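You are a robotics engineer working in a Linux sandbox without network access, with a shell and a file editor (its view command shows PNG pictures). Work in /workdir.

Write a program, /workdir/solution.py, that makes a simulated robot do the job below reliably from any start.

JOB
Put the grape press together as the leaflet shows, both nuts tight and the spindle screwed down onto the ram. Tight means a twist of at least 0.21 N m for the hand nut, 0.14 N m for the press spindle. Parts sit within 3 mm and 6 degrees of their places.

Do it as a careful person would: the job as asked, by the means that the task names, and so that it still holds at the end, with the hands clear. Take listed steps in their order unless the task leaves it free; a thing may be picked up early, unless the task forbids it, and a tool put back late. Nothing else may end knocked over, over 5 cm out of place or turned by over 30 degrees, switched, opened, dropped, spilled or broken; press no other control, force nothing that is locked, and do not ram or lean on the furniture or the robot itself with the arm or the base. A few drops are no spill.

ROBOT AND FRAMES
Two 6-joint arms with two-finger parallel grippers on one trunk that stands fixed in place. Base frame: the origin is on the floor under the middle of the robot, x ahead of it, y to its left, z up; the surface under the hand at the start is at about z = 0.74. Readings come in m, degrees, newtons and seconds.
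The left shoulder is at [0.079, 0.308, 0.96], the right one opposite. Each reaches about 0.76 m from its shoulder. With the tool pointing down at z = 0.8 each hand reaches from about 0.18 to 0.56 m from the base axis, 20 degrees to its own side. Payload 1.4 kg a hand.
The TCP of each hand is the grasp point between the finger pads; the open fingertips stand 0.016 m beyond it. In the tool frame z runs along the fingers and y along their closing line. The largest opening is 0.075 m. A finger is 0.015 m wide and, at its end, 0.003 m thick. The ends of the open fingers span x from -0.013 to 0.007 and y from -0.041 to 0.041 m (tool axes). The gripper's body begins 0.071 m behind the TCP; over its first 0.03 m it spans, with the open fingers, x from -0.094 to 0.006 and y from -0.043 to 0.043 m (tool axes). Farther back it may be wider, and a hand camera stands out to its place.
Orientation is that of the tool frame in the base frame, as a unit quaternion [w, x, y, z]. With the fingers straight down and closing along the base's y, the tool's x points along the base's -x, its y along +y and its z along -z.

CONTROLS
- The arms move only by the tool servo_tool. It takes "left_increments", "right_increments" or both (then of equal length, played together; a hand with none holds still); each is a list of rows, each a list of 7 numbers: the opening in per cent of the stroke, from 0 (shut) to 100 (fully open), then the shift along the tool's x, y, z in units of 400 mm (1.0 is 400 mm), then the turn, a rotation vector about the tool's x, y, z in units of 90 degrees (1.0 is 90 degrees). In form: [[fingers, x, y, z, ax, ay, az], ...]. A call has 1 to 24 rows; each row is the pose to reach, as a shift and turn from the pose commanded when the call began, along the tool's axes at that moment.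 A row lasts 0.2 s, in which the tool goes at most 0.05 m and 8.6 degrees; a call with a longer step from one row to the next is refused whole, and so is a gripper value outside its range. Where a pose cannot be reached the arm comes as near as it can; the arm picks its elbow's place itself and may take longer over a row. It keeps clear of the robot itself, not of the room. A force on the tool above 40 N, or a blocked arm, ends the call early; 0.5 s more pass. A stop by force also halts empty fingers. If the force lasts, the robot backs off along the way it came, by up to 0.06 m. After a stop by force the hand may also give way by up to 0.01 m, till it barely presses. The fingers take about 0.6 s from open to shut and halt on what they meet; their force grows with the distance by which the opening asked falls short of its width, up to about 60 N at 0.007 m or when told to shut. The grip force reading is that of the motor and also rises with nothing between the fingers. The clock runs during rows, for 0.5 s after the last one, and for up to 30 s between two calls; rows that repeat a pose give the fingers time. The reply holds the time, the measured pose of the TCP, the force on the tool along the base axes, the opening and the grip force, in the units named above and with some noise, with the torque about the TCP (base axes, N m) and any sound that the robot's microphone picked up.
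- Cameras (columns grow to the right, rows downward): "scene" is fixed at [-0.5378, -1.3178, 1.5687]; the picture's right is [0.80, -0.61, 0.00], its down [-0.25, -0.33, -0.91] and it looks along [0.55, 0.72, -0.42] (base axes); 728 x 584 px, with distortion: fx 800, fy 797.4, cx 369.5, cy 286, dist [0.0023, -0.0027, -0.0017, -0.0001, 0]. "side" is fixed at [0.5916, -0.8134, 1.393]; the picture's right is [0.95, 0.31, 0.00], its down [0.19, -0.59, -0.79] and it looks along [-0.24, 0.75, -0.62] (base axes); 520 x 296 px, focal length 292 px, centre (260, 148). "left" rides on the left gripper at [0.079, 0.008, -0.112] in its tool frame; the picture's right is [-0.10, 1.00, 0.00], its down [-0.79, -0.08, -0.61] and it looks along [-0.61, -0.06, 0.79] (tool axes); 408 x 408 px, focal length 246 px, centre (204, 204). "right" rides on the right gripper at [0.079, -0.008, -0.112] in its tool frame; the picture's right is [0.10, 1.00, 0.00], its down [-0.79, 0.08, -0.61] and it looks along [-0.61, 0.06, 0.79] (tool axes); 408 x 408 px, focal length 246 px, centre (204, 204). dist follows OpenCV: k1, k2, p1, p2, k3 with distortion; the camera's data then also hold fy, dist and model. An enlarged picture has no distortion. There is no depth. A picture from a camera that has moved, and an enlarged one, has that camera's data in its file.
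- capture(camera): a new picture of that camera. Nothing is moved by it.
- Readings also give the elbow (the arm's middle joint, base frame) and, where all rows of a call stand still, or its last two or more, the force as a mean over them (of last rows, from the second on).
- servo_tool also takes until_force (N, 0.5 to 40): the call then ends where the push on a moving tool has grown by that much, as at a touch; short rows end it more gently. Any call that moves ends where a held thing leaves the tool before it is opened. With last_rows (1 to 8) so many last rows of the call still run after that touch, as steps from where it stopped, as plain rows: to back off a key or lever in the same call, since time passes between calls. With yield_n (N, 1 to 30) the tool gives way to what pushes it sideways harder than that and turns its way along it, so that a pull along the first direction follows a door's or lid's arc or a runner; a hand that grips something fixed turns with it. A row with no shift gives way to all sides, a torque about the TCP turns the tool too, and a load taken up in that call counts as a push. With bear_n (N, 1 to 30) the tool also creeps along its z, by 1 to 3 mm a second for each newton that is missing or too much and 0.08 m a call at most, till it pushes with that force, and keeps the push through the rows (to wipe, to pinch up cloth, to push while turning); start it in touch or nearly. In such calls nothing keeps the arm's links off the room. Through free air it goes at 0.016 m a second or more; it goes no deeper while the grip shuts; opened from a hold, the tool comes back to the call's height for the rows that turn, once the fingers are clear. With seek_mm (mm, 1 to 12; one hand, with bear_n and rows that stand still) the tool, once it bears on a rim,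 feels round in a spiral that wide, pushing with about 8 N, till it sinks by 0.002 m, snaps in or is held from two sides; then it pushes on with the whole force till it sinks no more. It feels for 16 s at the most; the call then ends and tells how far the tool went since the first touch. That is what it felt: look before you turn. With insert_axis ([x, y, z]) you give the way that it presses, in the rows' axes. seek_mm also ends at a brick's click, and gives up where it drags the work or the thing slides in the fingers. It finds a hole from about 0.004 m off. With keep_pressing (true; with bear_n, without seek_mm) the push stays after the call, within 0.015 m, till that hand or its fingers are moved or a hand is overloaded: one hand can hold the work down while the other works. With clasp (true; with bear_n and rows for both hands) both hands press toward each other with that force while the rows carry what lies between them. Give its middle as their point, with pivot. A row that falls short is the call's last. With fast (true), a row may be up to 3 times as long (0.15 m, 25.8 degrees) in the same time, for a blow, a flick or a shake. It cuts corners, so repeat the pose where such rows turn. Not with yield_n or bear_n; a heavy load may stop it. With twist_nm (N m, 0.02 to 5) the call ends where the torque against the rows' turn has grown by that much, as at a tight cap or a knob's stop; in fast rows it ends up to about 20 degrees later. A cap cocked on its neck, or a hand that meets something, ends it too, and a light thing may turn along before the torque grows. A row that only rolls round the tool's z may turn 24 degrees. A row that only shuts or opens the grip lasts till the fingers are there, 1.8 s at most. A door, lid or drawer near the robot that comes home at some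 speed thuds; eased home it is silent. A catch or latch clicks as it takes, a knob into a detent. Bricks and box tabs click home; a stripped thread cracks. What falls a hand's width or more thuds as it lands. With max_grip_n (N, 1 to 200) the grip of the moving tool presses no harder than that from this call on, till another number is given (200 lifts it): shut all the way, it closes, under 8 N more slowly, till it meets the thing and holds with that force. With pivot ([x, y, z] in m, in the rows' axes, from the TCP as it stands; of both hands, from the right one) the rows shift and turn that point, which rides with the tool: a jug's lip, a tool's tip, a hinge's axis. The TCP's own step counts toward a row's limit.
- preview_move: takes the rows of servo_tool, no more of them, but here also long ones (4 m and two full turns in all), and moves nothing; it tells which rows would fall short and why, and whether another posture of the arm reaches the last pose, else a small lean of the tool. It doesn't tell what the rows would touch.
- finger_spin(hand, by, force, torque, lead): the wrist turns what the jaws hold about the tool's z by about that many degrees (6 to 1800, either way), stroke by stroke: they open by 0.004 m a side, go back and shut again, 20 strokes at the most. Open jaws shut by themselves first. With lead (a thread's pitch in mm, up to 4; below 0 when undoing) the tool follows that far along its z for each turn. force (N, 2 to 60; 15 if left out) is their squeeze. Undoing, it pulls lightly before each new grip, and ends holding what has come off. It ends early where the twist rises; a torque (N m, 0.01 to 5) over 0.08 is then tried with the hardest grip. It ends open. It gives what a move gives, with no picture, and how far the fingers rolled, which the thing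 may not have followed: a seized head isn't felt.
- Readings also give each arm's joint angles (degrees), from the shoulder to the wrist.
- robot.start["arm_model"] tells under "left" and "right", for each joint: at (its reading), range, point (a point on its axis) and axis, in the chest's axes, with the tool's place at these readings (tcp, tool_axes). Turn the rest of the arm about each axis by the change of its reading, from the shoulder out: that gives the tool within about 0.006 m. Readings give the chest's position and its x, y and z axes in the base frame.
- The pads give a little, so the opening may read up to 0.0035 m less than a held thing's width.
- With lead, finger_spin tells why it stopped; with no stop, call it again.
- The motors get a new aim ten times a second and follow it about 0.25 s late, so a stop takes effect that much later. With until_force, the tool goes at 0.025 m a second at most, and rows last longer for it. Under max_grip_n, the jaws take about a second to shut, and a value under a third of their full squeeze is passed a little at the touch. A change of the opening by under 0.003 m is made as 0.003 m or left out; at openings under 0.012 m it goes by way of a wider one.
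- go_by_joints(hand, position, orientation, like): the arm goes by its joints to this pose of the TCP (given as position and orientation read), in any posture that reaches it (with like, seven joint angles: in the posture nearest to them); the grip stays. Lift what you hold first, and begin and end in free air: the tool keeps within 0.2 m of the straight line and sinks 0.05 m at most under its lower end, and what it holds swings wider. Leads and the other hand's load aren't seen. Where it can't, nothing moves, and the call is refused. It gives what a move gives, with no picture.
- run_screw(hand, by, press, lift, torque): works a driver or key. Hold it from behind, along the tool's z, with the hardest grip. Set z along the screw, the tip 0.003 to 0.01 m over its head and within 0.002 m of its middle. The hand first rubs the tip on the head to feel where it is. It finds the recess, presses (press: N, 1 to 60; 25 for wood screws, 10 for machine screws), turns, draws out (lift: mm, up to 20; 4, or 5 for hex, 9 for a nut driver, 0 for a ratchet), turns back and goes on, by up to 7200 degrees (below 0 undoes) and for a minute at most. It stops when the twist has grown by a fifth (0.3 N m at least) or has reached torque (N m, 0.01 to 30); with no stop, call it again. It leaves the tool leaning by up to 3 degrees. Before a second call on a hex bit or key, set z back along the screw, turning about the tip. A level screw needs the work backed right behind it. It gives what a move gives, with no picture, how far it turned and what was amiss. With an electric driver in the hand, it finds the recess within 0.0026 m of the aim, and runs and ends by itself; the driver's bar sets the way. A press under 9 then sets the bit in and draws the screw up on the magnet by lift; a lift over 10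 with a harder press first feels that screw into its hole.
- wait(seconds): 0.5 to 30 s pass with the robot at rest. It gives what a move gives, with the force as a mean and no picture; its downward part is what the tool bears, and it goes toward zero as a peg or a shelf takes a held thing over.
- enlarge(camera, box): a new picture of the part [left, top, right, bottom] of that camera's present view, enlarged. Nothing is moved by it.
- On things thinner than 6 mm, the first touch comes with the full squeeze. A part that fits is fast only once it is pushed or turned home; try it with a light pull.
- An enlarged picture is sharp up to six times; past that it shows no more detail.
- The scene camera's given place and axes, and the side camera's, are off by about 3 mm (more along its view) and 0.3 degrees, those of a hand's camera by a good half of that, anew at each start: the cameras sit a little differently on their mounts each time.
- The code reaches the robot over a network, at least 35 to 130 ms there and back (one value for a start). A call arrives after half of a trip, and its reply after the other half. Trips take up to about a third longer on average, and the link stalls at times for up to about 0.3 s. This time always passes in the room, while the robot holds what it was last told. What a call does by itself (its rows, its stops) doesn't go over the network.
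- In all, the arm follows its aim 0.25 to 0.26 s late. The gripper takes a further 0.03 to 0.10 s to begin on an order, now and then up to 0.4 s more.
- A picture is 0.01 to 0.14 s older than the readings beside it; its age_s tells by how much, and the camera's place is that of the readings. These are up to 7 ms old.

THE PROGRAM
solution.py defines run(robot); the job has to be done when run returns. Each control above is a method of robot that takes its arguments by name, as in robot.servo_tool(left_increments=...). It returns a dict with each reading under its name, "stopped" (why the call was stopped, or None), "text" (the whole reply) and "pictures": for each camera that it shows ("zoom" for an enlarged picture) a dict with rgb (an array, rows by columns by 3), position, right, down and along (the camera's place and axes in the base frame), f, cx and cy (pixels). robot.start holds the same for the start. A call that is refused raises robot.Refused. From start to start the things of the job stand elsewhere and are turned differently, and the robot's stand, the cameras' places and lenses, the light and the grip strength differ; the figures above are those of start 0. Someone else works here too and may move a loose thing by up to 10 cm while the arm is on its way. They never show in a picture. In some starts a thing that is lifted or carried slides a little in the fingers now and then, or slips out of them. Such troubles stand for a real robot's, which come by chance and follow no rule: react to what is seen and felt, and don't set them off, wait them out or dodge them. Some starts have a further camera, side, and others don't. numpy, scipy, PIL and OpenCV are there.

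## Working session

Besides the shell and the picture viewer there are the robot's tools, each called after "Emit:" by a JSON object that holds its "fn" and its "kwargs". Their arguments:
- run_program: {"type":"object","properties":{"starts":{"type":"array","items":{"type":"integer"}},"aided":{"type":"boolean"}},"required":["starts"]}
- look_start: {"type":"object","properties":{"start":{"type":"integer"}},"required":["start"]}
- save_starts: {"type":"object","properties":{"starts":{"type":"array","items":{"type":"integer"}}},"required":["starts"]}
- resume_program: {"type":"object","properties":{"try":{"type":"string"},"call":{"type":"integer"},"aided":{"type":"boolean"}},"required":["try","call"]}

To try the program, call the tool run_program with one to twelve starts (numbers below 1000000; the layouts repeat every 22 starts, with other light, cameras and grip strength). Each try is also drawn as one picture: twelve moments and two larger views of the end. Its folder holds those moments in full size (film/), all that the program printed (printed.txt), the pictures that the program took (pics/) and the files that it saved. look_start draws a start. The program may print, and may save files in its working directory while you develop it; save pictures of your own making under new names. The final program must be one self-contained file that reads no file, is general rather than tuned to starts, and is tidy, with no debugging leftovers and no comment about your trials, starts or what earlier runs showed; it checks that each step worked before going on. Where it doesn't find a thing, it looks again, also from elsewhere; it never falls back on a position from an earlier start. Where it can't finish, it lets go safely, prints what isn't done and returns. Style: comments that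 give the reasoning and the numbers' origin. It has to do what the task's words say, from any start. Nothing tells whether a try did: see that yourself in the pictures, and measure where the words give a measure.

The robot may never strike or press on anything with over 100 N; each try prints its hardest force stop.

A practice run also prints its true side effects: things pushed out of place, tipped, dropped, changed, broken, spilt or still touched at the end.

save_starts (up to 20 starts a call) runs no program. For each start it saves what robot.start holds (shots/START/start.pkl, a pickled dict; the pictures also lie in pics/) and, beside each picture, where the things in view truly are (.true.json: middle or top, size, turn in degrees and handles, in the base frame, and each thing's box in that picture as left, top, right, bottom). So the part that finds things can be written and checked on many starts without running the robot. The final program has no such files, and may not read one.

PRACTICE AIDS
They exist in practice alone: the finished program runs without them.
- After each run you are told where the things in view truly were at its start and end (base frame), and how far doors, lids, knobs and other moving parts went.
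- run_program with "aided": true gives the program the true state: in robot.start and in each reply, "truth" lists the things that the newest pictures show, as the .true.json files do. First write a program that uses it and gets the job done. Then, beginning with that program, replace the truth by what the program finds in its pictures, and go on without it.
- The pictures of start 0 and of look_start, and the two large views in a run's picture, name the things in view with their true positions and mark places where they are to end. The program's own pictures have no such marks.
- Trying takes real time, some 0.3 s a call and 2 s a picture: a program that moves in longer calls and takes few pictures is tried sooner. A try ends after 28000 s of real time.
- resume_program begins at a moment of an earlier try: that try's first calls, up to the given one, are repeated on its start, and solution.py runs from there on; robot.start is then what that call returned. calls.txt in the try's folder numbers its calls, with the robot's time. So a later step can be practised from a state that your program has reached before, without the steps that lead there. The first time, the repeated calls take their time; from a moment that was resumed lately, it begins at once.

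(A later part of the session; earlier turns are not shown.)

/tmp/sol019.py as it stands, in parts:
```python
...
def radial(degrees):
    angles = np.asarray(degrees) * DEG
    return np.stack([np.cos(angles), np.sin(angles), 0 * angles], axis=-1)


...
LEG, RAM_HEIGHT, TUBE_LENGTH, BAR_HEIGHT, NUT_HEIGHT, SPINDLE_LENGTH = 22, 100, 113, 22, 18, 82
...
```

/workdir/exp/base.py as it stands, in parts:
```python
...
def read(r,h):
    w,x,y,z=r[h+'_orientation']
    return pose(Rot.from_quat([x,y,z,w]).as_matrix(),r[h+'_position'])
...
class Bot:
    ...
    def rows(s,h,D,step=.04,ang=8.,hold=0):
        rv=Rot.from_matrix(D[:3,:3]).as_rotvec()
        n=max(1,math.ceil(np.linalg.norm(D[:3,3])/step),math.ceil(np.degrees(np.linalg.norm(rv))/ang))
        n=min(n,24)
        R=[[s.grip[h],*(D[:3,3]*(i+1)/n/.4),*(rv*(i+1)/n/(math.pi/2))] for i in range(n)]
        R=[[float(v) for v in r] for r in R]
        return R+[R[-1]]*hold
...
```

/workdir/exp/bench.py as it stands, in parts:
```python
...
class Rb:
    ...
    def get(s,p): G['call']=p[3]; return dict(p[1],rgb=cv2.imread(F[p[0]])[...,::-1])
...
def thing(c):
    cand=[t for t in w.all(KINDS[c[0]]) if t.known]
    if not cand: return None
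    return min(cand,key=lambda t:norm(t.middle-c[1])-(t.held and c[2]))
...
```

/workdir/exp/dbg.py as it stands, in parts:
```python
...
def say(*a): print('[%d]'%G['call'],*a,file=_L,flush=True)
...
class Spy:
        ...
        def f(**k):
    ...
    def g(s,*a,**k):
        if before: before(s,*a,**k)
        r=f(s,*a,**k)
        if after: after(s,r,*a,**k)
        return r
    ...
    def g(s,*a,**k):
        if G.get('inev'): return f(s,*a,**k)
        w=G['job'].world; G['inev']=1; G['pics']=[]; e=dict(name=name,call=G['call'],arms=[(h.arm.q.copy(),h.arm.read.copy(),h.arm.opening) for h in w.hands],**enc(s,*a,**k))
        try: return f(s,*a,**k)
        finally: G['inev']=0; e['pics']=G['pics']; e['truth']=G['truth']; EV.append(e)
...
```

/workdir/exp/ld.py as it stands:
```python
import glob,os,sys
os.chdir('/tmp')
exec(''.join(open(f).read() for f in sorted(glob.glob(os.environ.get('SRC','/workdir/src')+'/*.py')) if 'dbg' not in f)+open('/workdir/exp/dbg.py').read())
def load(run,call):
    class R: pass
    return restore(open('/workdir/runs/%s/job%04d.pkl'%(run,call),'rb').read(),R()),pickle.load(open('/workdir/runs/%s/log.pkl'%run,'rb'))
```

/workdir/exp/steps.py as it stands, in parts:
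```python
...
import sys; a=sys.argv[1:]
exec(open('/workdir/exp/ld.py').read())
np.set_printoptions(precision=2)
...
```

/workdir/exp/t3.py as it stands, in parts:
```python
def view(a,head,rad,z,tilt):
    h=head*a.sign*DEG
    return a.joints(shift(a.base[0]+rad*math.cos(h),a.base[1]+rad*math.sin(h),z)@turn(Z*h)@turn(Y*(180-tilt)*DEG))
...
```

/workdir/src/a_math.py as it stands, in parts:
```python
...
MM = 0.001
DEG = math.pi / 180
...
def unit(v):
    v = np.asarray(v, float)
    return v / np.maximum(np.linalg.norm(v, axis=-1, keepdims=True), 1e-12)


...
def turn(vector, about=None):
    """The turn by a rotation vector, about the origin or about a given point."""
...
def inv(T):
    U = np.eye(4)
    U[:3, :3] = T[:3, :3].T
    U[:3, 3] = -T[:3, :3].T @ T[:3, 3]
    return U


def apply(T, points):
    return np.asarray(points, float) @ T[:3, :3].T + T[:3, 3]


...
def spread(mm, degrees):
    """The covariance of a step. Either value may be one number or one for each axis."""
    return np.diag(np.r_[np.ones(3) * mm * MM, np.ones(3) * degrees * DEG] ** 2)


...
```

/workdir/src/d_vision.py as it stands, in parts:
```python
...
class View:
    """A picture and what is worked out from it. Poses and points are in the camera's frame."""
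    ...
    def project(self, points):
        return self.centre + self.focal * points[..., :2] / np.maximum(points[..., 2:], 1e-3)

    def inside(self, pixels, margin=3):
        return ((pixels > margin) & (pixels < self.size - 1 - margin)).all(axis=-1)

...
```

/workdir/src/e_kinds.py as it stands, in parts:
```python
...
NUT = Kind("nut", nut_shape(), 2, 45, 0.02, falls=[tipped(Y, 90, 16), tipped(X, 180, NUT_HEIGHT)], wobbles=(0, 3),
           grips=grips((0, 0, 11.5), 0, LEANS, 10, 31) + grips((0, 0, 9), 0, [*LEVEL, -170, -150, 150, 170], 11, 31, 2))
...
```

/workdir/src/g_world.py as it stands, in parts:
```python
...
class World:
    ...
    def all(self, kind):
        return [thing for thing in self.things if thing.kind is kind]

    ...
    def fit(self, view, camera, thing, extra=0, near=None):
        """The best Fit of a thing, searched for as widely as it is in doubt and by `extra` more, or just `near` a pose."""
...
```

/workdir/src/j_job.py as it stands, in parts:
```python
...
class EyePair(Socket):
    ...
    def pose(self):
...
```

View /workdir/mine/m.png

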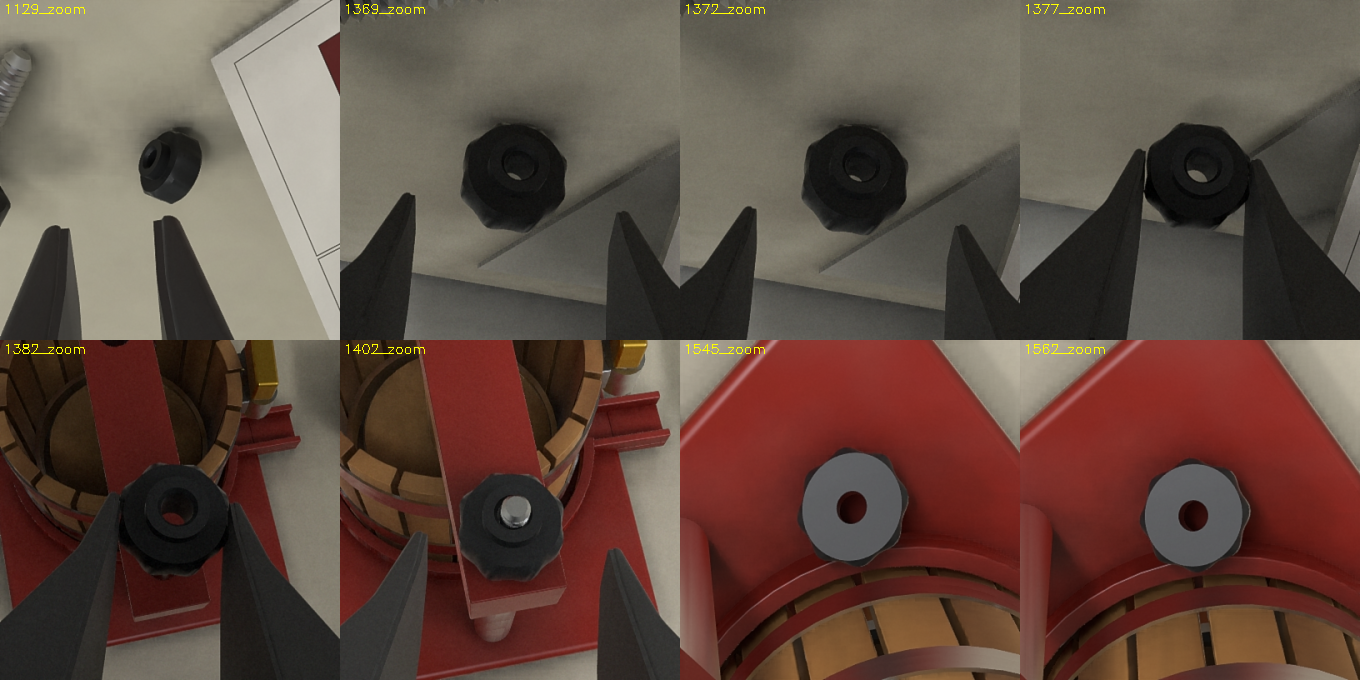

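```bash
cd /workdir && cp -r src old/src036 && cat src/f_belief.py | sed -n 75,120p; grep -h "confirm" runs/0[23]*/say.txt | grep " False " | awk '{for(i=1;i<=NF;i++) if($i=="z"){split($(i+1),a,"/"); if(a[1]>0.87) print}}' | sed -E 's/ +/ /g' | cut -c1-130 | awk '{k=$3; c[k]++; if(c[k]<9) print}' | head -50
```

```text
        self.doubt = np.pad(self.doubt, (0, len(doubt)))
        self.doubt[terms, terms] = doubt
        self.frames.append(frame)
        return terms

    def motions(self, frame):
        return np.zeros((6, len(self.doubt))) if frame is None else frame.motions()

    def between(self, frame, other):
        """The frame's pose in the other's, and how the filter's terms move it along its own axes."""
        pose = frame.pose
        H = adjoint(inv(pose)) @ (frame.motions() - self.motions(other))
        return pose if other is None else inv(other.pose) @ pose, H

    def doubt_between(self, frame, other):
        H = self.between(frame, other)[1]
        return H @ self.doubt @ H.T

    def loosen(self, frame, doubt):
        self.doubt[frame.terms, frame.terms] += doubt

    def restart(self, frame, parent, local, doubt):
        frame.parent, frame.local = parent, local
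        self.doubt[frame.terms] = self.doubt[:, frame.terms] = 0
        self.loosen(frame, doubt)

    def attach(self, frame, parent):
        """Lets the frame ride on another parent from now on."""
        local, H = self.between(frame, parent)
        frame.parent, frame.local = parent, local
        change = np.eye(len(self.doubt))
        change[frame.terms] = H
        self.doubt = change @ self.doubt @ change.T

    def fuse(self, frame, other, pose, weight, pull=0):
        """Takes in that the frame lies at `pose` in the other's, with that inverse covariance."""
        total = np.zeros(len(self.doubt))
        for _ in range(2):
            expected, H = self.between(frame, other)
            gain = self.doubt @ H.T @ np.linalg.inv(np.eye(6) + weight @ H @ self.doubt @ H.T)
            errors = gain @ (weight @ (step_to(expected, pose) + H @ total) + pull)
            for each in self.frames:
                each.correct((errors - total)[each.terms])
            total = errors
        self.doubt -= gain @ weight @ H @ self.doubt
        self.doubt = (self.doubt + self.doubt.T) / 2
[6] confirm pan False 0.83/0.89/0.98 z 0.88/0.97 [354. 12. 823.] tilt 2 [-2.8 -8.4 -1.9] WRONG
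[7] confirm leaflet False 1.00/0.93/0.79 z 1.00/0.59 [262. -24. 872.] tilt 60 None 
[10] confirm leaflet False 1.00/0.82/0.67 z 1.00/0.00 [261. -28. 873.] tilt 60 None 
[6] confirm leaflet False 1.00/0.96/0.83 z 0.94/0.79 [222. 87. 877.] tilt 58 None 
[7] confirm leaflet False 1.00/0.98/0.80 z 0.95/0.78 [280. 110. 873.] tilt 60 None 
[19] confirm leaflet False 0.73/0.98/0.77 z 0.95/0.74 [214. 28. 874.] tilt 60 None 
[20] confirm leaflet False 1.00/0.95/0.77 z 0.91/0.75 [214. -19. 873.] tilt 60 None 
[6] confirm pan False 0.80/0.93/0.98 z 0.90/0.98 [354. 11. 824.] tilt 2 [-3.3 -8.6 -1.3] WRONG
[7] confirm leaflet False 1.00/0.99/0.78 z 0.92/0.79 [197. 20. 864.] tilt 63 None 
[6] confirm pan False 0.78/0.97/1.00 z 0.94/1.00 [386. 118. 823.] tilt 0 [-2.1 6.6 -2.2] WRONG
[18] confirm pan False 0.95/0.92/1.00 z 0.93/0.99 [456. 18. 825.] tilt 0 [12.7 -5.6 0.2] WRONG
[6] confirm leaflet False 1.00/1.00/0.83 z 0.92/0.79 [247. 46. 878.] tilt 59 None 
[21] confirm pan False 0.70/0.98/0.99 z 0.96/0.98 [480. 71. 827.] tilt 1 [ 6.7 18.6 2. ] WRONG
[31] confirm pan False 0.77/0.94/0.99 z 0.92/0.99 [474. 46. 826.] tilt 0 [ 1.1 -5.9 0.9] WRONG
[31] confirm pan False 0.70/0.97/0.99 z 0.96/0.98 e0.92 [480. 79. 825.] tilt 0 [ 7.3 26.5 -0.1] 
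[36] confirm pan False 0.73/0.95/0.99 z 0.93/0.99 e0.91 [473. 52. 825.] tilt 0 [ 0.4 -0.3 -0.2] WRONG
[555] confirm spacer tube False 0.87/0.98/0.82 z 0.99/0.70 e0.96 [353. 224. 810.] tilt 0 [0.6 8.3 0.8] WRONG
[599] confirm spacer tube False 0.87/0.97/0.84 z 0.95/0.75 e0.88 [355. 224. 805.] tilt 179 [ 3.1 8.3 -4.4] WRONG
[699] confirm spacer tube False 0.87/0.98/0.83 z 0.97/0.71 e0.92 [352. 225. 810.] tilt 0 [0.5 9.2 0.7] WRONG
[725] confirm spacer tube False 0.87/0.97/0.80 z 0.99/0.70 e0.97 [352. 225. 810.] tilt 0 [0.3 9.2 1.2] WRONG
[822] confirm spacer tube False 0.87/0.96/0.73 z 0.90/0.64 e0.88 [355. 226. 803.] tilt 1 [ 2.9 9.5 -5.6] WRONG
[1478] confirm nut False 0.99/0.98/0.76 z 0.91/0.25 e0.90 [331. 193. 764.] tilt 24 [ 2.7 9.3 -0.6] WRONG
[1495] confirm nut False 1.00/0.98/0.74 z 0.95/0.26 e0.94 [331. 193. 763.] tilt 21 [ 2.6 9.4 -1.6] WRONG
[1500] confirm nut False 0.91/0.95/0.81 z 0.94/0.26 e0.91 [330. 194. 762.] tilt 21 [ 2.3 9.8 -2.6] WRONG
[1513] confirm nut False 1.00/0.95/0.72 z 0.93/0.32 e0.92 [331. 193. 763.] tilt 23 [ 2.8 9.2 -2. ] WRONG
[1518] confirm nut False 1.00/0.97/0.81 z 0.96/0.41 e0.94 [330. 194. 765.] tilt 23 [1.8 9.9 0.4] WRONG
[1544] confirm nut False 1.00/0.96/0.76 z 0.93/0.37 e0.92 [331. 193. 764.] tilt 24 [ 3. 8.6 -1.3] WRONG
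[1561] confirm nut False 1.00/0.97/0.92 z 0.93/0.42 e0.92 [331. 192. 762.] tilt 24 [ 3.1 7.7 -3.2] WRONG
```

```bash
cd /workdir && grep -n "class Fit" -A105 src/d_vision.py; cat exp/bench.py
```

```text
198:class Fit:
199-    """A shape's pose fitted to a picture, from a guess whose covariance is `doubt`, or from a better `start`.
200-
201-    `cover` tells which points are hidden by other things.
202-
203-    pose      in the camera's frame
204-    weight    what the picture alone says of it: the inverse covariance of a step along the shape's axes
205-    share     how much of the outline is in view, and pixels: how long that is
206-    support   how much of that lies on edges of the picture, and ends: the same for the direction in which it is least
207-    colour    how much of the surface in view has the right colour
208-    """
209-
210-    def __init__(self, view, shape, guess, doubt, cover, start=None, reach=None):
211-        depth = max(apply(guess, shape.middle)[2], 0.03)
212-        view = view.reduced(view.focal / depth / shape.finest)
213-        self.view, self.shape, self.pose = view, shape, guess if start is None else start
214-        self.guess, self.prior, self.cover = guess, np.linalg.inv(doubt), cover
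215-        self.share = self.pixels = self.support = self.ends = self.colour = 0.0
216-        self.scale = view.focal / depth
217-        about_middle = adjoint(shift(*-shape.middle))
218-        across = guess[:2, :3] @ (about_middle @ doubt @ about_middle.T)[:3, :3] @ guess[:2, :3].T
219-        if self.draw_in(self.scale * (reach or math.sqrt(np.linalg.eigvalsh(across)[-1]))):
220-            spots, eye = view.project(apply(self.pose, shape.spots)), inv(self.pose)[:3, 3]
221-            seen = view.inside(spots) & ~shape.hides(shape.skin, eye) & ~self.hidden(shape.skin)
222-            weights, (x, y) = shape.telling(eye)[seen], np.round(spots[seen]).astype(int).T
223-            colours = [view.stuffs[stuff][j - 1:j + 2, i - 1:i + 2].max() for stuff, i, j in zip(shape.stuff[seen], x, y)]
224-            self.colour = (weights @ np.array(colours) + 0.7) / (weights.sum() + 1)
225-
226-    def hidden(self, points):
227-        return self.cover(apply(self.pose, points))
228-
229-    @property
230-    def merit(self):
231-        return self.support + 0.5 * self.colour
232-
233-    @property
234-    def sure(self):
235-        return self.support > 0.8 and self.colour > 0.7
236-
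237-    def draw_in(self, sigma):
238-        """Scans a reduced picture some `sigma` pixels round the pose, then refines it up to full size."""
239-        coarse = self.view.reduced(max(sigma / 6, min(sigma / 2, self.shape.radius * self.scale / 40)))
240-        sigma *= coarse.focal / self.view.focal
241-        reach = int(np.clip(3 * sigma, 2, WIDEST_SCAN))
242-        edges, colour = scan(coarse, self.shape, self.pose, reach, self.hidden)
243-        away = np.hypot(*np.mgrid[-reach:reach + 1, -reach:reach + 1]) / (sigma + 1)
244-        self.pose = shifted(coarse, self.shape, self.pose, edges + 0.3 * colour - 0.008 * away ** 2)
245-        levels = [self.view]
246-        while levels[0] is not coarse:
247-            levels.insert(0, levels[0].halved)
248-        return (all(self.refine(level, (5, 4, 3, 3) if level is coarse else (3, 2.5, 2)) for level in levels)
249-                and self.refine(self.view, (2, 2)))
250-
251-    def samples(self, view, shape):
252-        """The part of the outline that the picture can show."""
253-        outline = shape.outline(inv(self.pose)[:3, 3])
254-        pixels, _, drawn = trace(view, self.pose, outline)
255-        seen = view.inside(pixels) & (apply(self.pose, outline.points)[:, 2] > 0.02)
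256-        seen[seen] = ~self.hidden(outline.lifted[seen])
257-        spans = lengths(outline.pieces)
258-        self.share, self.pixels = spans[seen].sum() / (spans.sum() + 1e-9), drawn[seen].sum()
259-        return outline.only(seen)
260-
261-    def step(self, view, outline, normals, off, weights):
262-        """A Gauss-Newton step that moves the samples by `off` pixels along their normals."""
263-        J = np.c_[slopes(view, self.pose, outline.points, normals), off]
264-        # An edge may be drawn wrong as a whole, however many pixels show it. That much is left unexplained.
265-        members = (outline.edges == np.unique(outline.edges)[:, None]) * weights
266-        sums, firm = members @ J, (EDGE_ERROR * self.scale * view.focal / self.view.focal) ** -2
267-        M = J.T @ (J * weights[:, None]) - sums.T @ (sums / (members.sum(axis=1)[:, None] + firm))
268-        self.weight, self.pull = M[:6, :6], M[:6, 6]
269-        step = np.linalg.solve(self.weight + self.prior, self.pull + self.prior @ step_to(self.pose, self.guess))
270-        self.pose, self.pull = moved(self.pose, step), self.pull - self.weight @ step
271-
272-    def refine(self, view, reaches):
273-        """Draws the outline onto the nearest edges."""
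274-        outline = self.samples(view, self.shape)
275-        if len(outline.points) < 8:
276-            return False
277-        for reach in reaches:
278-            pixels, normals, drawn = trace(view, self.pose, outline)
279-            off, clear = view.edges_near(pixels, normals, reach)
280-            # Eight pixels of clear edge count as one measurement good to a pixel.
281-            counts = np.minimum(drawn / 8, 1)
282-            self.step(view, outline, normals, off, counts * clear / (1 + (off / (0.4 * reach)) ** 2))
283-        slack = 0.1 * MM * self.scale
284-        on_edge = ramp(clear, 0, 0.4) * ramp(np.abs(off), 1.8 + slack, 0.9 + slack)
285-        counts = counts * np.where(on_edge > 0.5, np.sqrt(outline.bound), outline.bound)
286-        self.support = counts @ on_edge / counts.sum() if view is self.view else 0.0
287-        facing = normals.T * counts
288-        self.ends = np.linalg.eigvals(np.linalg.solve(facing @ normals + 0.01 * np.eye(2), facing * on_edge @ normals)).real.min()
289-        return True
290-
291-
292-class SieveFit(Fit):
293-    """The dish's rim is faint and doubled, but its holes are crisp. They lie on circles, whatever its turn."""
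294-
295-    def draw_in(self, sigma):
296-        view = self.view
297-        points = self.samples(view, SIEVE).points
298-        holes = view.dots(SIEVE_HOLE * MM * self.scale)
299-        if len(points) < 60 or not len(holes):
300-            return len(points) >= 60
301-        pitch = 1.2 * MM * self.scale
302-        steps = np.arange(-(count := min(math.ceil(3 * sigma / pitch), 20)), count + 1) * pitch
303-        shifts = np.stack(np.meshgrid(steps, steps), axis=-1)
# bench.py RUN [from to] : open-loop replay of the vision events of a run with the present sources
import sys,os,glob,pickle,json,time
run_name=[a for a in sys.argv[1:] if 'start' in a][0]; nums=[int(a) for a in sys.argv[1:] if a.isdigit()]; LO,HI=(nums+[0,99999][len(nums):])
D='/workdir/runs/'+run_name; O='/tmp/b_'+run_name; os.makedirs(O,exist_ok=True); os.chdir(O)
for f in glob.glob('ov*.jpg'): os.remove(f)
exec(''.join(open(f).read() for f in sorted(glob.glob('/workdir/src/*.py')))+open('/workdir/exp/dbg.py').read())
for a in sys.argv[1:]:
    if a.endswith('.py') and 'bench' not in a: exec(open('/workdir/'+a).read())
F=[f for f in sorted(glob.glob(D+'/pics/*.png'),key=lambda f:int(f.split('/')[-1].split('_')[0])) if '/000_' not in f]; st,events=pickle.load(open(D+'/events.pkl','rb'))
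class Rb:
    start=st
    def get(s,p): G['call']=p[3]; return dict(p[1],rgb=cv2.imread(F[p[0]])[...,::-1])
    def capture(s,camera):
        c=[p for p in s.pics if p[2] is None]; p=c[min(s.n,len(c)-1)]; s.n+=1; s.whole=s.get(p); return {'pictures':{camera:s.whole}}
    def enlarge(s,camera,box):
        c=[p for p in s.pics if p[2] is not None]; d=lambda p:np.abs(np.subtract(p[2],box)).max()
        if c and d(min(c,key=d))<(0.3 if s.name=='search' else 9)*(box[2]-box[0]): return {'pictures':{'zoom':s.get(min(c,key=d))}}
        p=s.whole; k=408/(box[2]-box[0]); im=cv2.resize(p['rgb'][box[1]:box[3],box[0]:box[2]],(408,408),interpolation=cv2.INTER_CUBIC)
        return {'pictures':{'zoom':dict(p,rgb=im,f=p['f']*k,cx=(p['cx']-box[0])*k,cy=(p['cy']-box[1])*k)}}
R=Rb(); job=None if os.environ.get('SNAP') else Job(R); G['inev']=1; t0=time.time(); first=0
snaps=sorted(f for f in glob.glob('/tmp/snap_%s_*.pkl'%run_name) if int(f[-8:-4])<=LO)
if snaps and LO: job=restore(open(snaps[-1],'rb').read(),R); first=int(snaps[-1][-8:-4]); G['job']=job
if os.environ.get('SNAP'): job=restore(open(D+'/job%04d.pkl'%int(os.environ['SNAP']),'rb').read(),R); G['job']=job; first=int(os.environ.get('FIRST',os.environ['SNAP']))
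for t in job.world.things: t.shape=t.kind.shape; t.__dict__.setdefault('setbacks',[]); t.__dict__.setdefault('taken',None)
job.world.trunk=trunk_shape(),job.world.trunk[1]
w=job.world
def thing(c):
    cand=[t for t in w.all(KINDS[c[0]]) if t.known]
    if not cand: return None
    return min(cand,key=lambda t:norm(t.middle-c[1])-(t.held and c[2]))
def place(c):
    if c is None: return None
    if c[0]=='table': return Socket(None,KINDS[c[1]],c[2])
    if c[0]=='rack': return w.racks[c[1]]
    g=job.steps[c[1]][c[2]]; return g.start if c[0]=='start' else g
last=None
for e in events:
    if e['call']<first or e['call']>HI: continue
    if e['name']=='study' and not e['thing'][2] and last!='study' and last!='release' and not LO: snapshot(job,'/tmp/snap_%s_%04d.pkl'%(run_name,e['call']))
    last=e['name']
    if e['name']=='look' and not LO: snapshot(job,'/tmp/snap_%s_%04d.pkl'%(run_name,e['call']))
    if e['name']=='search' and all(t.known for t in w.things): continue
    for h,(q,read,o) in zip(w.hands,e['arms']): h.arm.q,h.arm.read,h.arm.opening=q,read,o
    R.pics,R.n,R.name=e['pics'],0,e['name']; G['call']=e['call']; G['truth']=e['truth']; hand=w.hands[e.get('side')=='right']
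    t=thing(e['thing']) if 'thing' in e else 1
    if t is None: say('no thing',e['name'],KINDS[e['thing'][0]].name); continue
    try:
        if e['name']=='look': w.look(hand)
        elif e['name']=='search': w.search(hand); say('search: missing',[t.kind.name for t in w.things if not t.known])
        elif e['name']=='study': job.workers[hand].study(t,place(e['place']))
        elif e['name']=='glance': job.workers[hand].glance(t,place(e['place']))
        elif e['name']=='bed': w.bed(t,place(e['place']))
        elif e['name']=='grasp': say('PICK',t.kind.name); w.grasp(hand,t,Grip(e['grip'],0))
        elif e['name']=='release': say('RELEASE',t.kind.name); w.release(t,place(e['place']))
    except Trouble: pass
flush_pic(); print('%.0f s'%(time.time()-t0))
```

```bash
cd /workdir && export OMP_NUM_THREADS=1 OPENBLAS_NUM_THREADS=1; cat > exp/twin.py <<'P'
_tr1=World.track
def _tr2(s,view,camera,thing):
    if thing.kind is NUT and (thing in G.get('watch',())):
        keep=thing.local; f=s.fit(view,camera,thing,spread(0.7,0.5))
        thing.local=keep@turn(X*math.pi,Z*10.7*MM); g=s.fit(view,camera,thing,spread(1.5,3)); thing.local=keep
        f2=s.fit(view,camera,thing,spread(1.5,3))
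        eye=unit(inv(f.pose)[:3,3])
        say('    twin','z' if G['zoom'] else ' ','%.2f %.2f | %.2f  diff %.2f'%(f.support,f2.support,g.support,g.support-max(f.support,f2.support)),'share %.2f'%f.share,'ang %.0f'%(math.acos(eye[2])/DEG),'held' if thing.held else '')
    return _tr1(s,view,camera,thing)
World.track=_tr2
P
(SNAP=1297 python3 exp/bench.py 036_start12 1297 1410 exp/twin.py; grep twin /tmp/b_036_start12/say.txt | grep "twin z") & (ls runs/036_start13/job07*; SNAP=0758 python3 exp/bench.py 036_start13 758 780 exp/twin.py; grep twin /tmp/b_036_start13/say.txt| grep "twin z"; SNAP=0565 python3 exp/bench.py 036_start13 565 610 exp/twin.py; grep "twin z" /tmp/b_036_start13/say.txt ) > /tmp/o2; wait; cat /tmp/o2
```

```text
28 s
[1304]     twin z 0.72 0.82 | 0.79  diff -0.03 share 1.00 ang 22 
[1307]     twin z 0.71 0.82 | 0.79  diff -0.04 share 1.00 ang 23 
[1312]     twin z 0.78 0.85 | 0.77  diff -0.08 share 0.90 ang 15 held
[1317]     twin z 0.83 0.87 | 0.83  diff -0.04 share 0.88 ang 15 held
[1320]     twin z 0.83 0.87 | 0.81  diff -0.06 share 0.82 ang 15 held
[1325]     twin z 0.83 0.88 | 0.83  diff -0.05 share 0.82 ang 16 held
[1337]     twin z 0.66 0.72 | 0.69  diff -0.03 share 1.00 ang 17 
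[1345]     twin z 0.62 0.63 | 0.49  diff -0.14 share 1.00 ang 24 
[1348]     twin z 0.58 0.65 | 0.61  diff -0.05 share 1.00 ang 25 
[1357]     twin z 0.79 0.80 | 0.69  diff -0.11 share 0.79 ang 40 held
[1360]     twin z 0.72 0.78 | 0.72  diff -0.05 share 0.79 ang 40 held
[1363]     twin z 0.77 0.76 | 0.72  diff -0.05 share 0.79 ang 40 held
[1368]     twin z 0.78 0.79 | 0.70  diff -0.09 share 0.79 ang 40 held
[1376]     twin z 0.77 0.78 | 0.74  diff -0.04 share 0.79 ang 40 held
[1386]     twin z 0.77 0.79 | 0.74  diff -0.04 share 0.79 ang 40 held
[1391]     twin z 0.74 0.77 | 0.74  diff -0.03 share 0.79 ang 40 held
[1403]     twin z 0.59 0.72 | 0.61  diff -0.11 share 0.98 ang 34 
[1406]     twin z 0.54 0.55 | 0.49  diff -0.05 share 1.00 ang 24 
[1409]     twin z 0.58 0.63 | 0.60  diff -0.02 share 1.00 ang 25 
runs/036_start13/job0758.pkl
runs/036_start13/job0781.pkl
3 s
[763]     twin z 0.74 0.74 | 0.74  diff 0.00 share 1.00 ang 124 
[767]     twin z 0.72 0.73 | 0.72  diff -0.00 share 1.00 ang 123 
[777]     twin z 0.77 0.78 | 0.80  diff 0.02 share 0.84 ang 129 held
5 s
[569]     twin z 0.81 0.84 | 0.66  diff -0.19 share 1.00 ang 47 
[572]     twin z 0.79 0.83 | 0.55  diff -0.29 share 1.00 ang 63 
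[580]     twin z 0.84 0.86 | 0.55  diff -0.31 share 0.79 ang 69 held
[585]     twin z 0.82 0.85 | 0.57  diff -0.28 share 0.79 ang 69 held
[590]     twin z 0.81 0.88 | 0.53  diff -0.35 share 0.78 ang 69 held
[596]     twin z 0.83 0.84 | 0.46  diff -0.38 share 0.78 ang 69 held
[607]     twin z 0.85 0.85 | 0.61  diff -0.23 share 1.00 ang 62 
[611]     twin z 0.84 0.85 | 0.52  diff -0.33 share 1.00 ang 74 
```

```bash
cd /workdir && sed -n 1,100p src/d_vision.py
```

```text
# ---------------------------------------------------------------------------
# Pictures: scoring and fitting a shape's pose against one picture
# ---------------------------------------------------------------------------
SLANTS = 8              # edge directions told apart when scanning
WIDEST_SCAN = 24        # pixels to either side; farther searches use a reduced picture
DARKWARD = 0.35         # pixels for each unit of log contrast; with it, whole and enlarged pictures agree
EDGE_ERROR = 0.25 * MM  # how true the shapes' edges are


def camera_pose(picture):
    u, _, v = np.linalg.svd(np.array([picture[axis] for axis in ("right", "down", "along")]).T)
    T = shift(*picture["position"])
    T[:3, :3] = u @ v
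    return T


class View:
    """A picture and what is worked out from it. Poses and points are in the camera's frame."""

    def __init__(self, rgb, focal, centre):
        self.rgb, self.focal, self.centre = np.asarray(rgb, np.float32), focal, np.asarray(centre, float)
        self.size = np.array(self.rgb.shape[1::-1])
        # Logarithms make a contrast count the same in light and shade; the 20 keeps black from being all grain.
        self.tones = cv2.GaussianBlur(np.log(self.rgb + 20), (0, 0), 0.8)
        self.blind = np.zeros(self.rgb.shape[:2], np.float32)

    @classmethod
    def of(cls, picture, balance=1):
        return cls(picture["rgb"] * np.float32(balance), picture["f"], (picture["cx"] - 0.5, picture["cy"] - 0.5))

    def project(self, points):
        return self.centre + self.focal * points[..., :2] / np.maximum(points[..., 2:], 1e-3)

    def inside(self, pixels, margin=3):
        return ((pixels > margin) & (pixels < self.size - 1 - margin)).all(axis=-1)

    @cached_property
    def halved(self):
        view = View(cv2.pyrDown(self.rgb), self.focal / 2, self.centre / 2)
        view.blind, view.stuffs = cv2.pyrDown(self.blind), [cv2.pyrDown(stuff) for stuff in self.stuffs]
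        return view

    def reduced(self, scale):
        """The picture halved until a pixel is about `scale` of the present ones."""
        return self.halved.reduced(scale / 2) if scale > 1.5 and self.size.min() > 60 else self

    @cached_property
    def gradients(self):
        return cv2.Sobel(self.tones, -1, 1, 0) / 8, cv2.Sobel(self.tones, -1, 0, 1) / 8

    @cached_property
    def grain(self):
        """The gradient that blank surfaces show."""
        return float(np.percentile(np.hypot(*map(lengths, self.gradients)), 35))

    @cached_property
    def stuffs(self):
        """For each stuff, a map of how much the pixels look like it."""
        hue, saturation, value = cv2.split(cv2.cvtColor(cv2.GaussianBlur(self.rgb, (0, 0), 0.6) / 255, cv2.COLOR_RGB2HSV))
        hue = (hue + 60) % 360 - 60
        # With the white balanced, the table's saturation is under 0.2 and that of wood over 0.45.
        # Red lies round a hue of 0 degrees, wood at 24 to 35 and brass at 38 to 46, but for where it mirrors wood.
        coloured = ramp(saturation, 0.26, 0.38) * ramp(value, 0.06, 0.12)
        red = coloured * ramp(hue, 19, 12) * ramp(hue, -40, -25)
        warm = coloured * ramp(hue, 10, 17) * ramp(hue, 70, 58)
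        brass = warm * (0.5 + 0.5 * ramp(hue, 32, 37) * ramp(saturation, 0.36, 0.5))
        grey = 1 - np.maximum(red, warm)
        black = ramp(value / np.percentile(value, 92), 0.5, 0.33) * grey
        return [stuff.astype(np.float32) for stuff in (red, warm, brass, black, grey - black, grey)]

    @cached_property
    def layers(self):
        """One map of edges for each slant, then one for each stuff."""
        gx, gy = self.gradients
        slopes = [lengths(gx * math.cos(a) + gy * math.sin(a)) for a in np.arange(SLANTS) * math.pi / SLANTS]
        layers = []
        for k, slope in enumerate(slopes):
            edges = ramp(slope - 1.3 * slopes[k - SLANTS // 2], self.grain, self.grain + 0.03) * (1 - self.blind)
            # Where edges lie all about, as on print, a match says little.
            layers.append(cv2.GaussianBlur(edges, (0, 0), 0.9) - cv2.blur(edges, (15, 15)))
        return np.array(layers + [stuff * (1 - self.blind) for stuff in self.stuffs], np.float32)

    @cached_property
    def padded(self):
        return np.pad(self.layers, ((0, 0), (2 * WIDEST_SCAN,) * 2, (2 * WIDEST_SCAN,) * 2))

    def windows(self, layers, pixels, weights, reach):
        """The weighted sum of the layers' surroundings at the pixels."""
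        corner = np.round(pixels).astype(int) + 2 * WIDEST_SCAN - reach
        side = 2 * reach + 1
        near = ((corner >= 0) & (corner + side <= self.size + 4 * WIDEST_SCAN)).all(axis=1)
        stack = sliding_window_view(self.padded, (side, side), axis=(1, 2))
        return np.tensordot(weights[near].astype(np.float32), stack[layers[near], corner[near, 1], corner[near, 0]], 1)

    def dots(self, radius):
        """The pixels of spots of about that radius which are darker than all round them."""
        grey = cv2.GaussianBlur(self.tones.mean(axis=2), (0, 0), 0.4 * radius)
        n = math.ceil(2 * radius)
```

```bash
cd /workdir && export OMP_NUM_THREADS=1 OPENBLAS_NUM_THREADS=1; cat > exp/twin.py <<'P'
def relief(view,pose,z):
    points=np.array([r*radial(a)+Z*z for r in np.arange(6,12.6,.5) for a in range(0,360,10)])*MM
    scale=view.focal/pose[2,3]
    grey=cv2.GaussianBlur(view.tones.mean(axis=2),(0,0),0.3*MM*scale)
    px=view.project(apply(pose,points))
    if not view.inside(px).all(): return None
    x,y=np.round(px).astype(int).T
    u,v=points[:,:2].T/0.01
    A=np.c_[u*0+1,u,v,u*u-v*v,u*v]
    res=grey[y,x]-A@np.linalg.lstsq(A,grey[y,x],rcond=None)[0]
    return res.std(),np.median(np.abs(res)),np.exp(grey[y,x].mean())-20,scale*MM
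_tr1=World.track
def _tr2(s,view,camera,thing):
    r=_tr1(s,view,camera,thing)
    if thing.kind is NUT and (thing in G.get('watch',())) and G['zoom'] and r and not thing.socket:
        P=inv(camera.pose)@thing.pose; eye=unit(inv(P)[:3,3]); o=relief(view,P,NUT_HEIGHT if eye[2]>0 else 5.2)
        if o: say('    twin ang %.0f'%(math.acos(eye[2])/DEG),'%.3f %.3f val %.0f px/mm %.1f'%o,'held' if thing.held else '')
    return r
World.track=_tr2
P
cat > /tmp/tw.sh <<'P'
cd /workdir
for r in "$@"; do
 for c in $(grep "GOAL nut" runs/$r/say.txt | head -2 | tr -d '[]' | cut -d' ' -f1); do
  SNAP=$c python3 exp/bench.py $r $c $((c+28)) exp/twin.py >/dev/null 2>&1; echo $r $(grep twin /tmp/b_$r/say.txt | awk '{print $4":"$5"/"$6"/"$8}'); done
done
P
(SNAP=1297 python3 exp/bench.py 036_start12 1297 1410 exp/twin.py; grep twin /tmp/b_036_start12/say.txt; bash /tmp/tw.sh 036_start13 036_start0 036_start1 036_start7) > /tmp/o1 & bash /tmp/tw.sh 036_start6 036_start36 036_start27 $(ls -d runs/03[345]* | sed 's/runs.//' | head -8) > /tmp/o2; wait; cat /tmp/o1 /tmp/o2
```

```text
23 s
[1304]     twin ang 22 0.056 0.039 val 19 px/mm 3.8 
[1307]     twin ang 22 0.059 0.042 val 20 px/mm 3.8 
[1312]     twin ang 15 0.087 0.051 val 18 px/mm 3.8 held
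[1317]     twin ang 15 0.129 0.068 val 19 px/mm 3.9 held
[1320]     twin ang 16 0.129 0.072 val 24 px/mm 4.0 held
[1325]     twin ang 16 0.129 0.068 val 24 px/mm 4.0 held
[1357]     twin ang 40 0.075 0.042 val 21 px/mm 3.6 held
[1360]     twin ang 40 0.074 0.041 val 24 px/mm 4.0 held
[1363]     twin ang 40 0.075 0.042 val 26 px/mm 4.0 held
[1368]     twin ang 40 0.072 0.038 val 26 px/mm 4.0 held
[1376]     twin ang 40 0.072 0.037 val 26 px/mm 4.0 held
[1386]     twin ang 40 0.073 0.037 val 25 px/mm 4.0 held
[1391]     twin ang 40 0.076 0.043 val 28 px/mm 4.0 held
036_start13 47:0.007/0.005/37 63:0.012/0.005/47 69:0.033/0.007/46 69:0.029/0.007/41 69:0.028/0.008/39
036_start13 124:0.149/0.098/14 123:0.135/0.085/12 128:0.156/0.126/12
036_start0 74:0.053/0.016/56 74:0.046/0.015/61 78:0.108/0.058/74 78:0.110/0.046/58
036_start0 42:0.007/0.004/42 45:0.012/0.007/38 49:0.008/0.005/30 49:0.013/0.009/28 49:0.013/0.010/27
036_start1 52:0.005/0.003/34 70:0.031/0.009/43 70:0.028/0.007/48 70:0.024/0.006/42
036_start1 72:0.031/0.012/52 73:0.032/0.011/54 79:0.080/0.034/62 78:0.110/0.049/67 78:0.103/0.051/73
036_start7 35:0.007/0.005/29 33:0.009/0.006/28 36:0.023/0.017/17
036_start7 28:0.008/0.005/29 28:0.009/0.006/28 33:0.024/0.018/18 33:0.056/0.034/19 34:0.056/0.035/17
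036_start6 42:0.012/0.008/38 44:0.013/0.008/39 49:0.020/0.014/33 49:0.026/0.017/35 49:0.026/0.017/33 49:0.024/0.016/31
036_start6 63:0.012/0.007/43 64:0.013/0.008/46 68:0.024/0.008/51 68:0.027/0.010/46
036_start36 57:0.009/0.006/32 64:0.143/0.093/48 69:0.025/0.009/38 69:0.022/0.007/37 69:0.024/0.008/35
036_start36 73:0.040/0.013/49 74:0.058/0.018/53 78:0.098/0.049/60 78:0.108/0.044/60 79:0.103/0.048/51 78:0.106/0.049/59
036_start27 72:0.031/0.006/48 73:0.039/0.009/48 79:0.111/0.058/57 79:0.100/0.045/46 79:0.106/0.043/50
036_start27 74:0.049/0.017/51 74:0.055/0.014/52 79:0.069/0.034/64 79:0.074/0.036/67 79:0.076/0.041/62
033_start15 25:0.030/0.023/37 25:0.030/0.023/32 30:0.034/0.021/25 30:0.055/0.029/25 30:0.052/0.028/24 30:0.051/0.030/25
033_start15 73:0.035/0.013/61 74:0.045/0.015/59 79:0.070/0.031/81 79:0.078/0.041/62 79:0.086/0.049/72
033_start17 54:0.008/0.005/33 54:0.009/0.006/29 60:0.010/0.006/31 53:0.008/0.005/30 55:0.009/0.006/32
033_start17
033_start18
033_start18 25:0.020/0.014/28 25:0.021/0.013/25 32:0.026/0.016/15 32:0.031/0.019/13 32:0.033/0.018/15 32:0.031/0.016/13
034_start19 61:0.017/0.010/37 64:0.016/0.007/37 70:0.035/0.013/47 70:0.033/0.013/37 70:0.030/0.010/37 70:0.029/0.009/41
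034_start19 44:0.014/0.009/25 45:0.013/0.009/25 49:0.015/0.010/23 49:0.019/0.013/26 49:0.019/0.011/26
```

```bash
cd /workdir && export OMP_NUM_THREADS=1 OPENBLAS_NUM_THREADS=1; rm -f /tmp/nut_*.pkl; cat > exp/twin.py <<'P'
_tr1=World.track
def _tr2(s,view,camera,thing):
    r=_tr1(s,view,camera,thing)
    if thing.kind is NUT and (thing in G.get('watch',())) and G['zoom'] and r and not thing.socket:
        P=inv(camera.pose)@thing.pose
        pickle.dump((view.rgb,view.focal,view.centre,P,thing.held),open('/tmp/nut_%s_%04d.pkl'%(run_name,G['call']),'wb'))
    return r
World.track=_tr2
P
(SNAP=1297 python3 exp/bench.py 036_start12 1297 1410 exp/twin.py; bash /tmp/tw.sh 036_start13 036_start0 036_start1 036_start7 035_start2 035_start3) > /tmp/o1 & bash /tmp/tw.sh 036_start6 036_start36 036_start27 $(ls -d runs/03[345]* | sed 's/runs.//' | head -8) > /tmp/o2; wait; cat > /tmp/n.py <<'P'
exec(open('/workdir/exp/ld.py').read())
ims=[];rows=[]
for f in sorted(glob.glob('/tmp/nut_*.pkl')):
    rgb,fo,c,P,held=pickle.load(open(f,'rb')); view=View(rgb,fo,c); eye=unit(inv(P)[:3,3]); ang=math.acos(eye[2])/DEG
    if 60<ang<120: continue
    z=NUT_HEIGHT if eye[2]>0 else 5.2
    pts=np.array([[r*radial(a)+Z*z for r in np.arange(6,12.6,.5)] for a in range(0,360,10)])*MM
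    px=np.round(view.project(apply(P,pts))).astype(int)
    if not view.inside(px).all(): continue
    scale=fo/P[2,3]; g=view.tones.mean(axis=2)
    o=[]
    for s1 in (0.25,0.4):
        d=np.abs(cv2.GaussianBlur(g,(0,0),s1*MM*scale)-cv2.GaussianBlur(g,(0,0),2.5*s1*MM*scale))[px[...,1],px[...,0]]
        o+=[np.median(d.max(axis=1))*1000,np.median(d)*1000]
    flipped=('036_start12' in f) or ang>90
    rows.append((flipped,f[9:-4],round(ang),*np.round(o,1).tolist()))
    m=px.mean(axis=(0,1)).astype(int); h=int(20*MM*scale); im=cv2.resize(np.pad(rgb,((h,h),(h,h),(0,0)))[m[1]:m[1]+2*h,m[0]:m[0]+2*h],(110,110)); im=np.clip(im*3,0,255).astype('u1')[...,::-1].copy(); cv2.putText(im,'%.0f'%o[2],(2,14),0,.5,(0,255,255)); ims.append(im)
for fl in (True,False):
    a=np.array([r[3:] for r in rows if r[0]==fl]); print(fl,len(a),a.min(0),np.median(a,0),np.percentile(a,90,axis=0),a.max(0))
ims+=[ims[0]*0]*(-len(ims)%12); cv2.imwrite('/workdir/mine/m.png',np.vstack([np.hstack(ims[i:i+12]) for i in range(0,len(ims),12)]))
P
python3 /tmp/n.py
```

```text
True 16 [38.   7.4 49.9 13.5] [50.3 10.3 64.7 18.8] [76.6 13.7 79.8 22.9] [78.7 14.3 86.2 24.6]
False 41 [ 8.4  2.4 22.4  3. ] [21.4  4.4 58.3  6.6] [30.3  7.4 80.2  9.2] [ 59.8   8.2 119.6  12.6]grep: runs/035_start3/say.txt: No such file or directory
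```

View /workdir/mine/m.png

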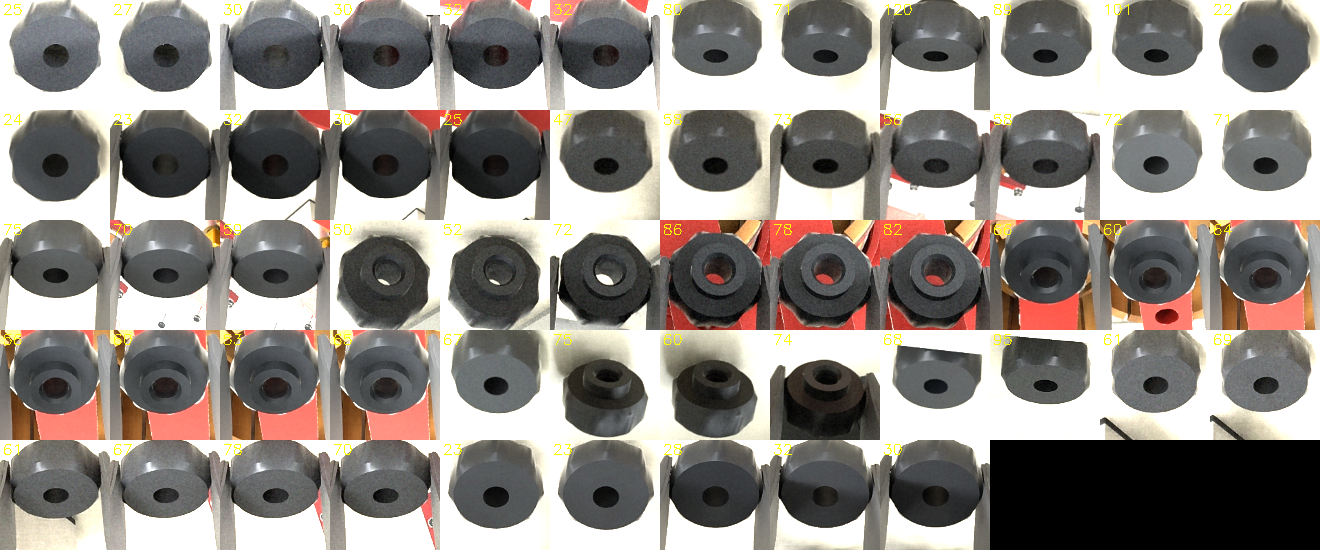

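```bash
cd /workdir && cat > /tmp/n.py <<'P'
exec(open('/workdir/exp/ld.py').read())
rows=[]
for f in sorted(glob.glob('/tmp/nut_*.pkl')):
    rgb,fo,c,P,held=pickle.load(open(f,'rb')); view=View(rgb,fo,c); eye=unit(inv(P)[:3,3]); ang=math.acos(eye[2])/DEG
    if 58<ang<122: continue
    z=NUT_HEIGHT if eye[2]>0 else 5.2
    o=[]
    for lo,hi,st in ((6.5,12.1,.8),(6,12.1,1),(7,12.1,1.2)):
        pts=np.array([[r*radial(a)+Z*z for r in np.arange(lo,hi,st)] for a in range(0,360,3)])*MM
        px=np.round(view.project(apply(P,pts))).astype(int)
        if not view.inside(px).all(): break
        t=view.tones.mean(axis=2)[px[...,1],px[...,0]].reshape(24,5,-1).mean(axis=1)
        d=np.abs(np.diff(t,2,axis=1)).max(axis=1); o+=[np.median(d)*1000,np.percentile(d,70)*1000]
    else: rows.append((('036_start12' in f) or ang>90,f[9:-4],round(ang),*np.round(o,1).tolist()))
for fl in (True,False):
    a=np.array([r[3:] for r in rows if r[0]==fl]); print(fl,len(a),a.min(0),np.median(a,0),np.percentile(a,90,axis=0),a.max(0))
P
python3 /tmp/n.py
```

```text
True 16 [ 90.6 123.5  99.5 147.1  86.7 129.5] [120.8 153.8 133.1 169.8  97.6 176.3] [311.7 411.2 321.4 470.5 260.3 352.8] [339.2 452.1 363.4 503.1 289.4 377.7]
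False 40 [10.5 12.7 12.  12.6 10.8 13.9] [21.9 29.6 24.5 31.3 21.3 29.2] [42.6 52.9 45.3 55.7 38.8 54.4] [56.2 71.  51.6 78.4 47.8 62.1]
```

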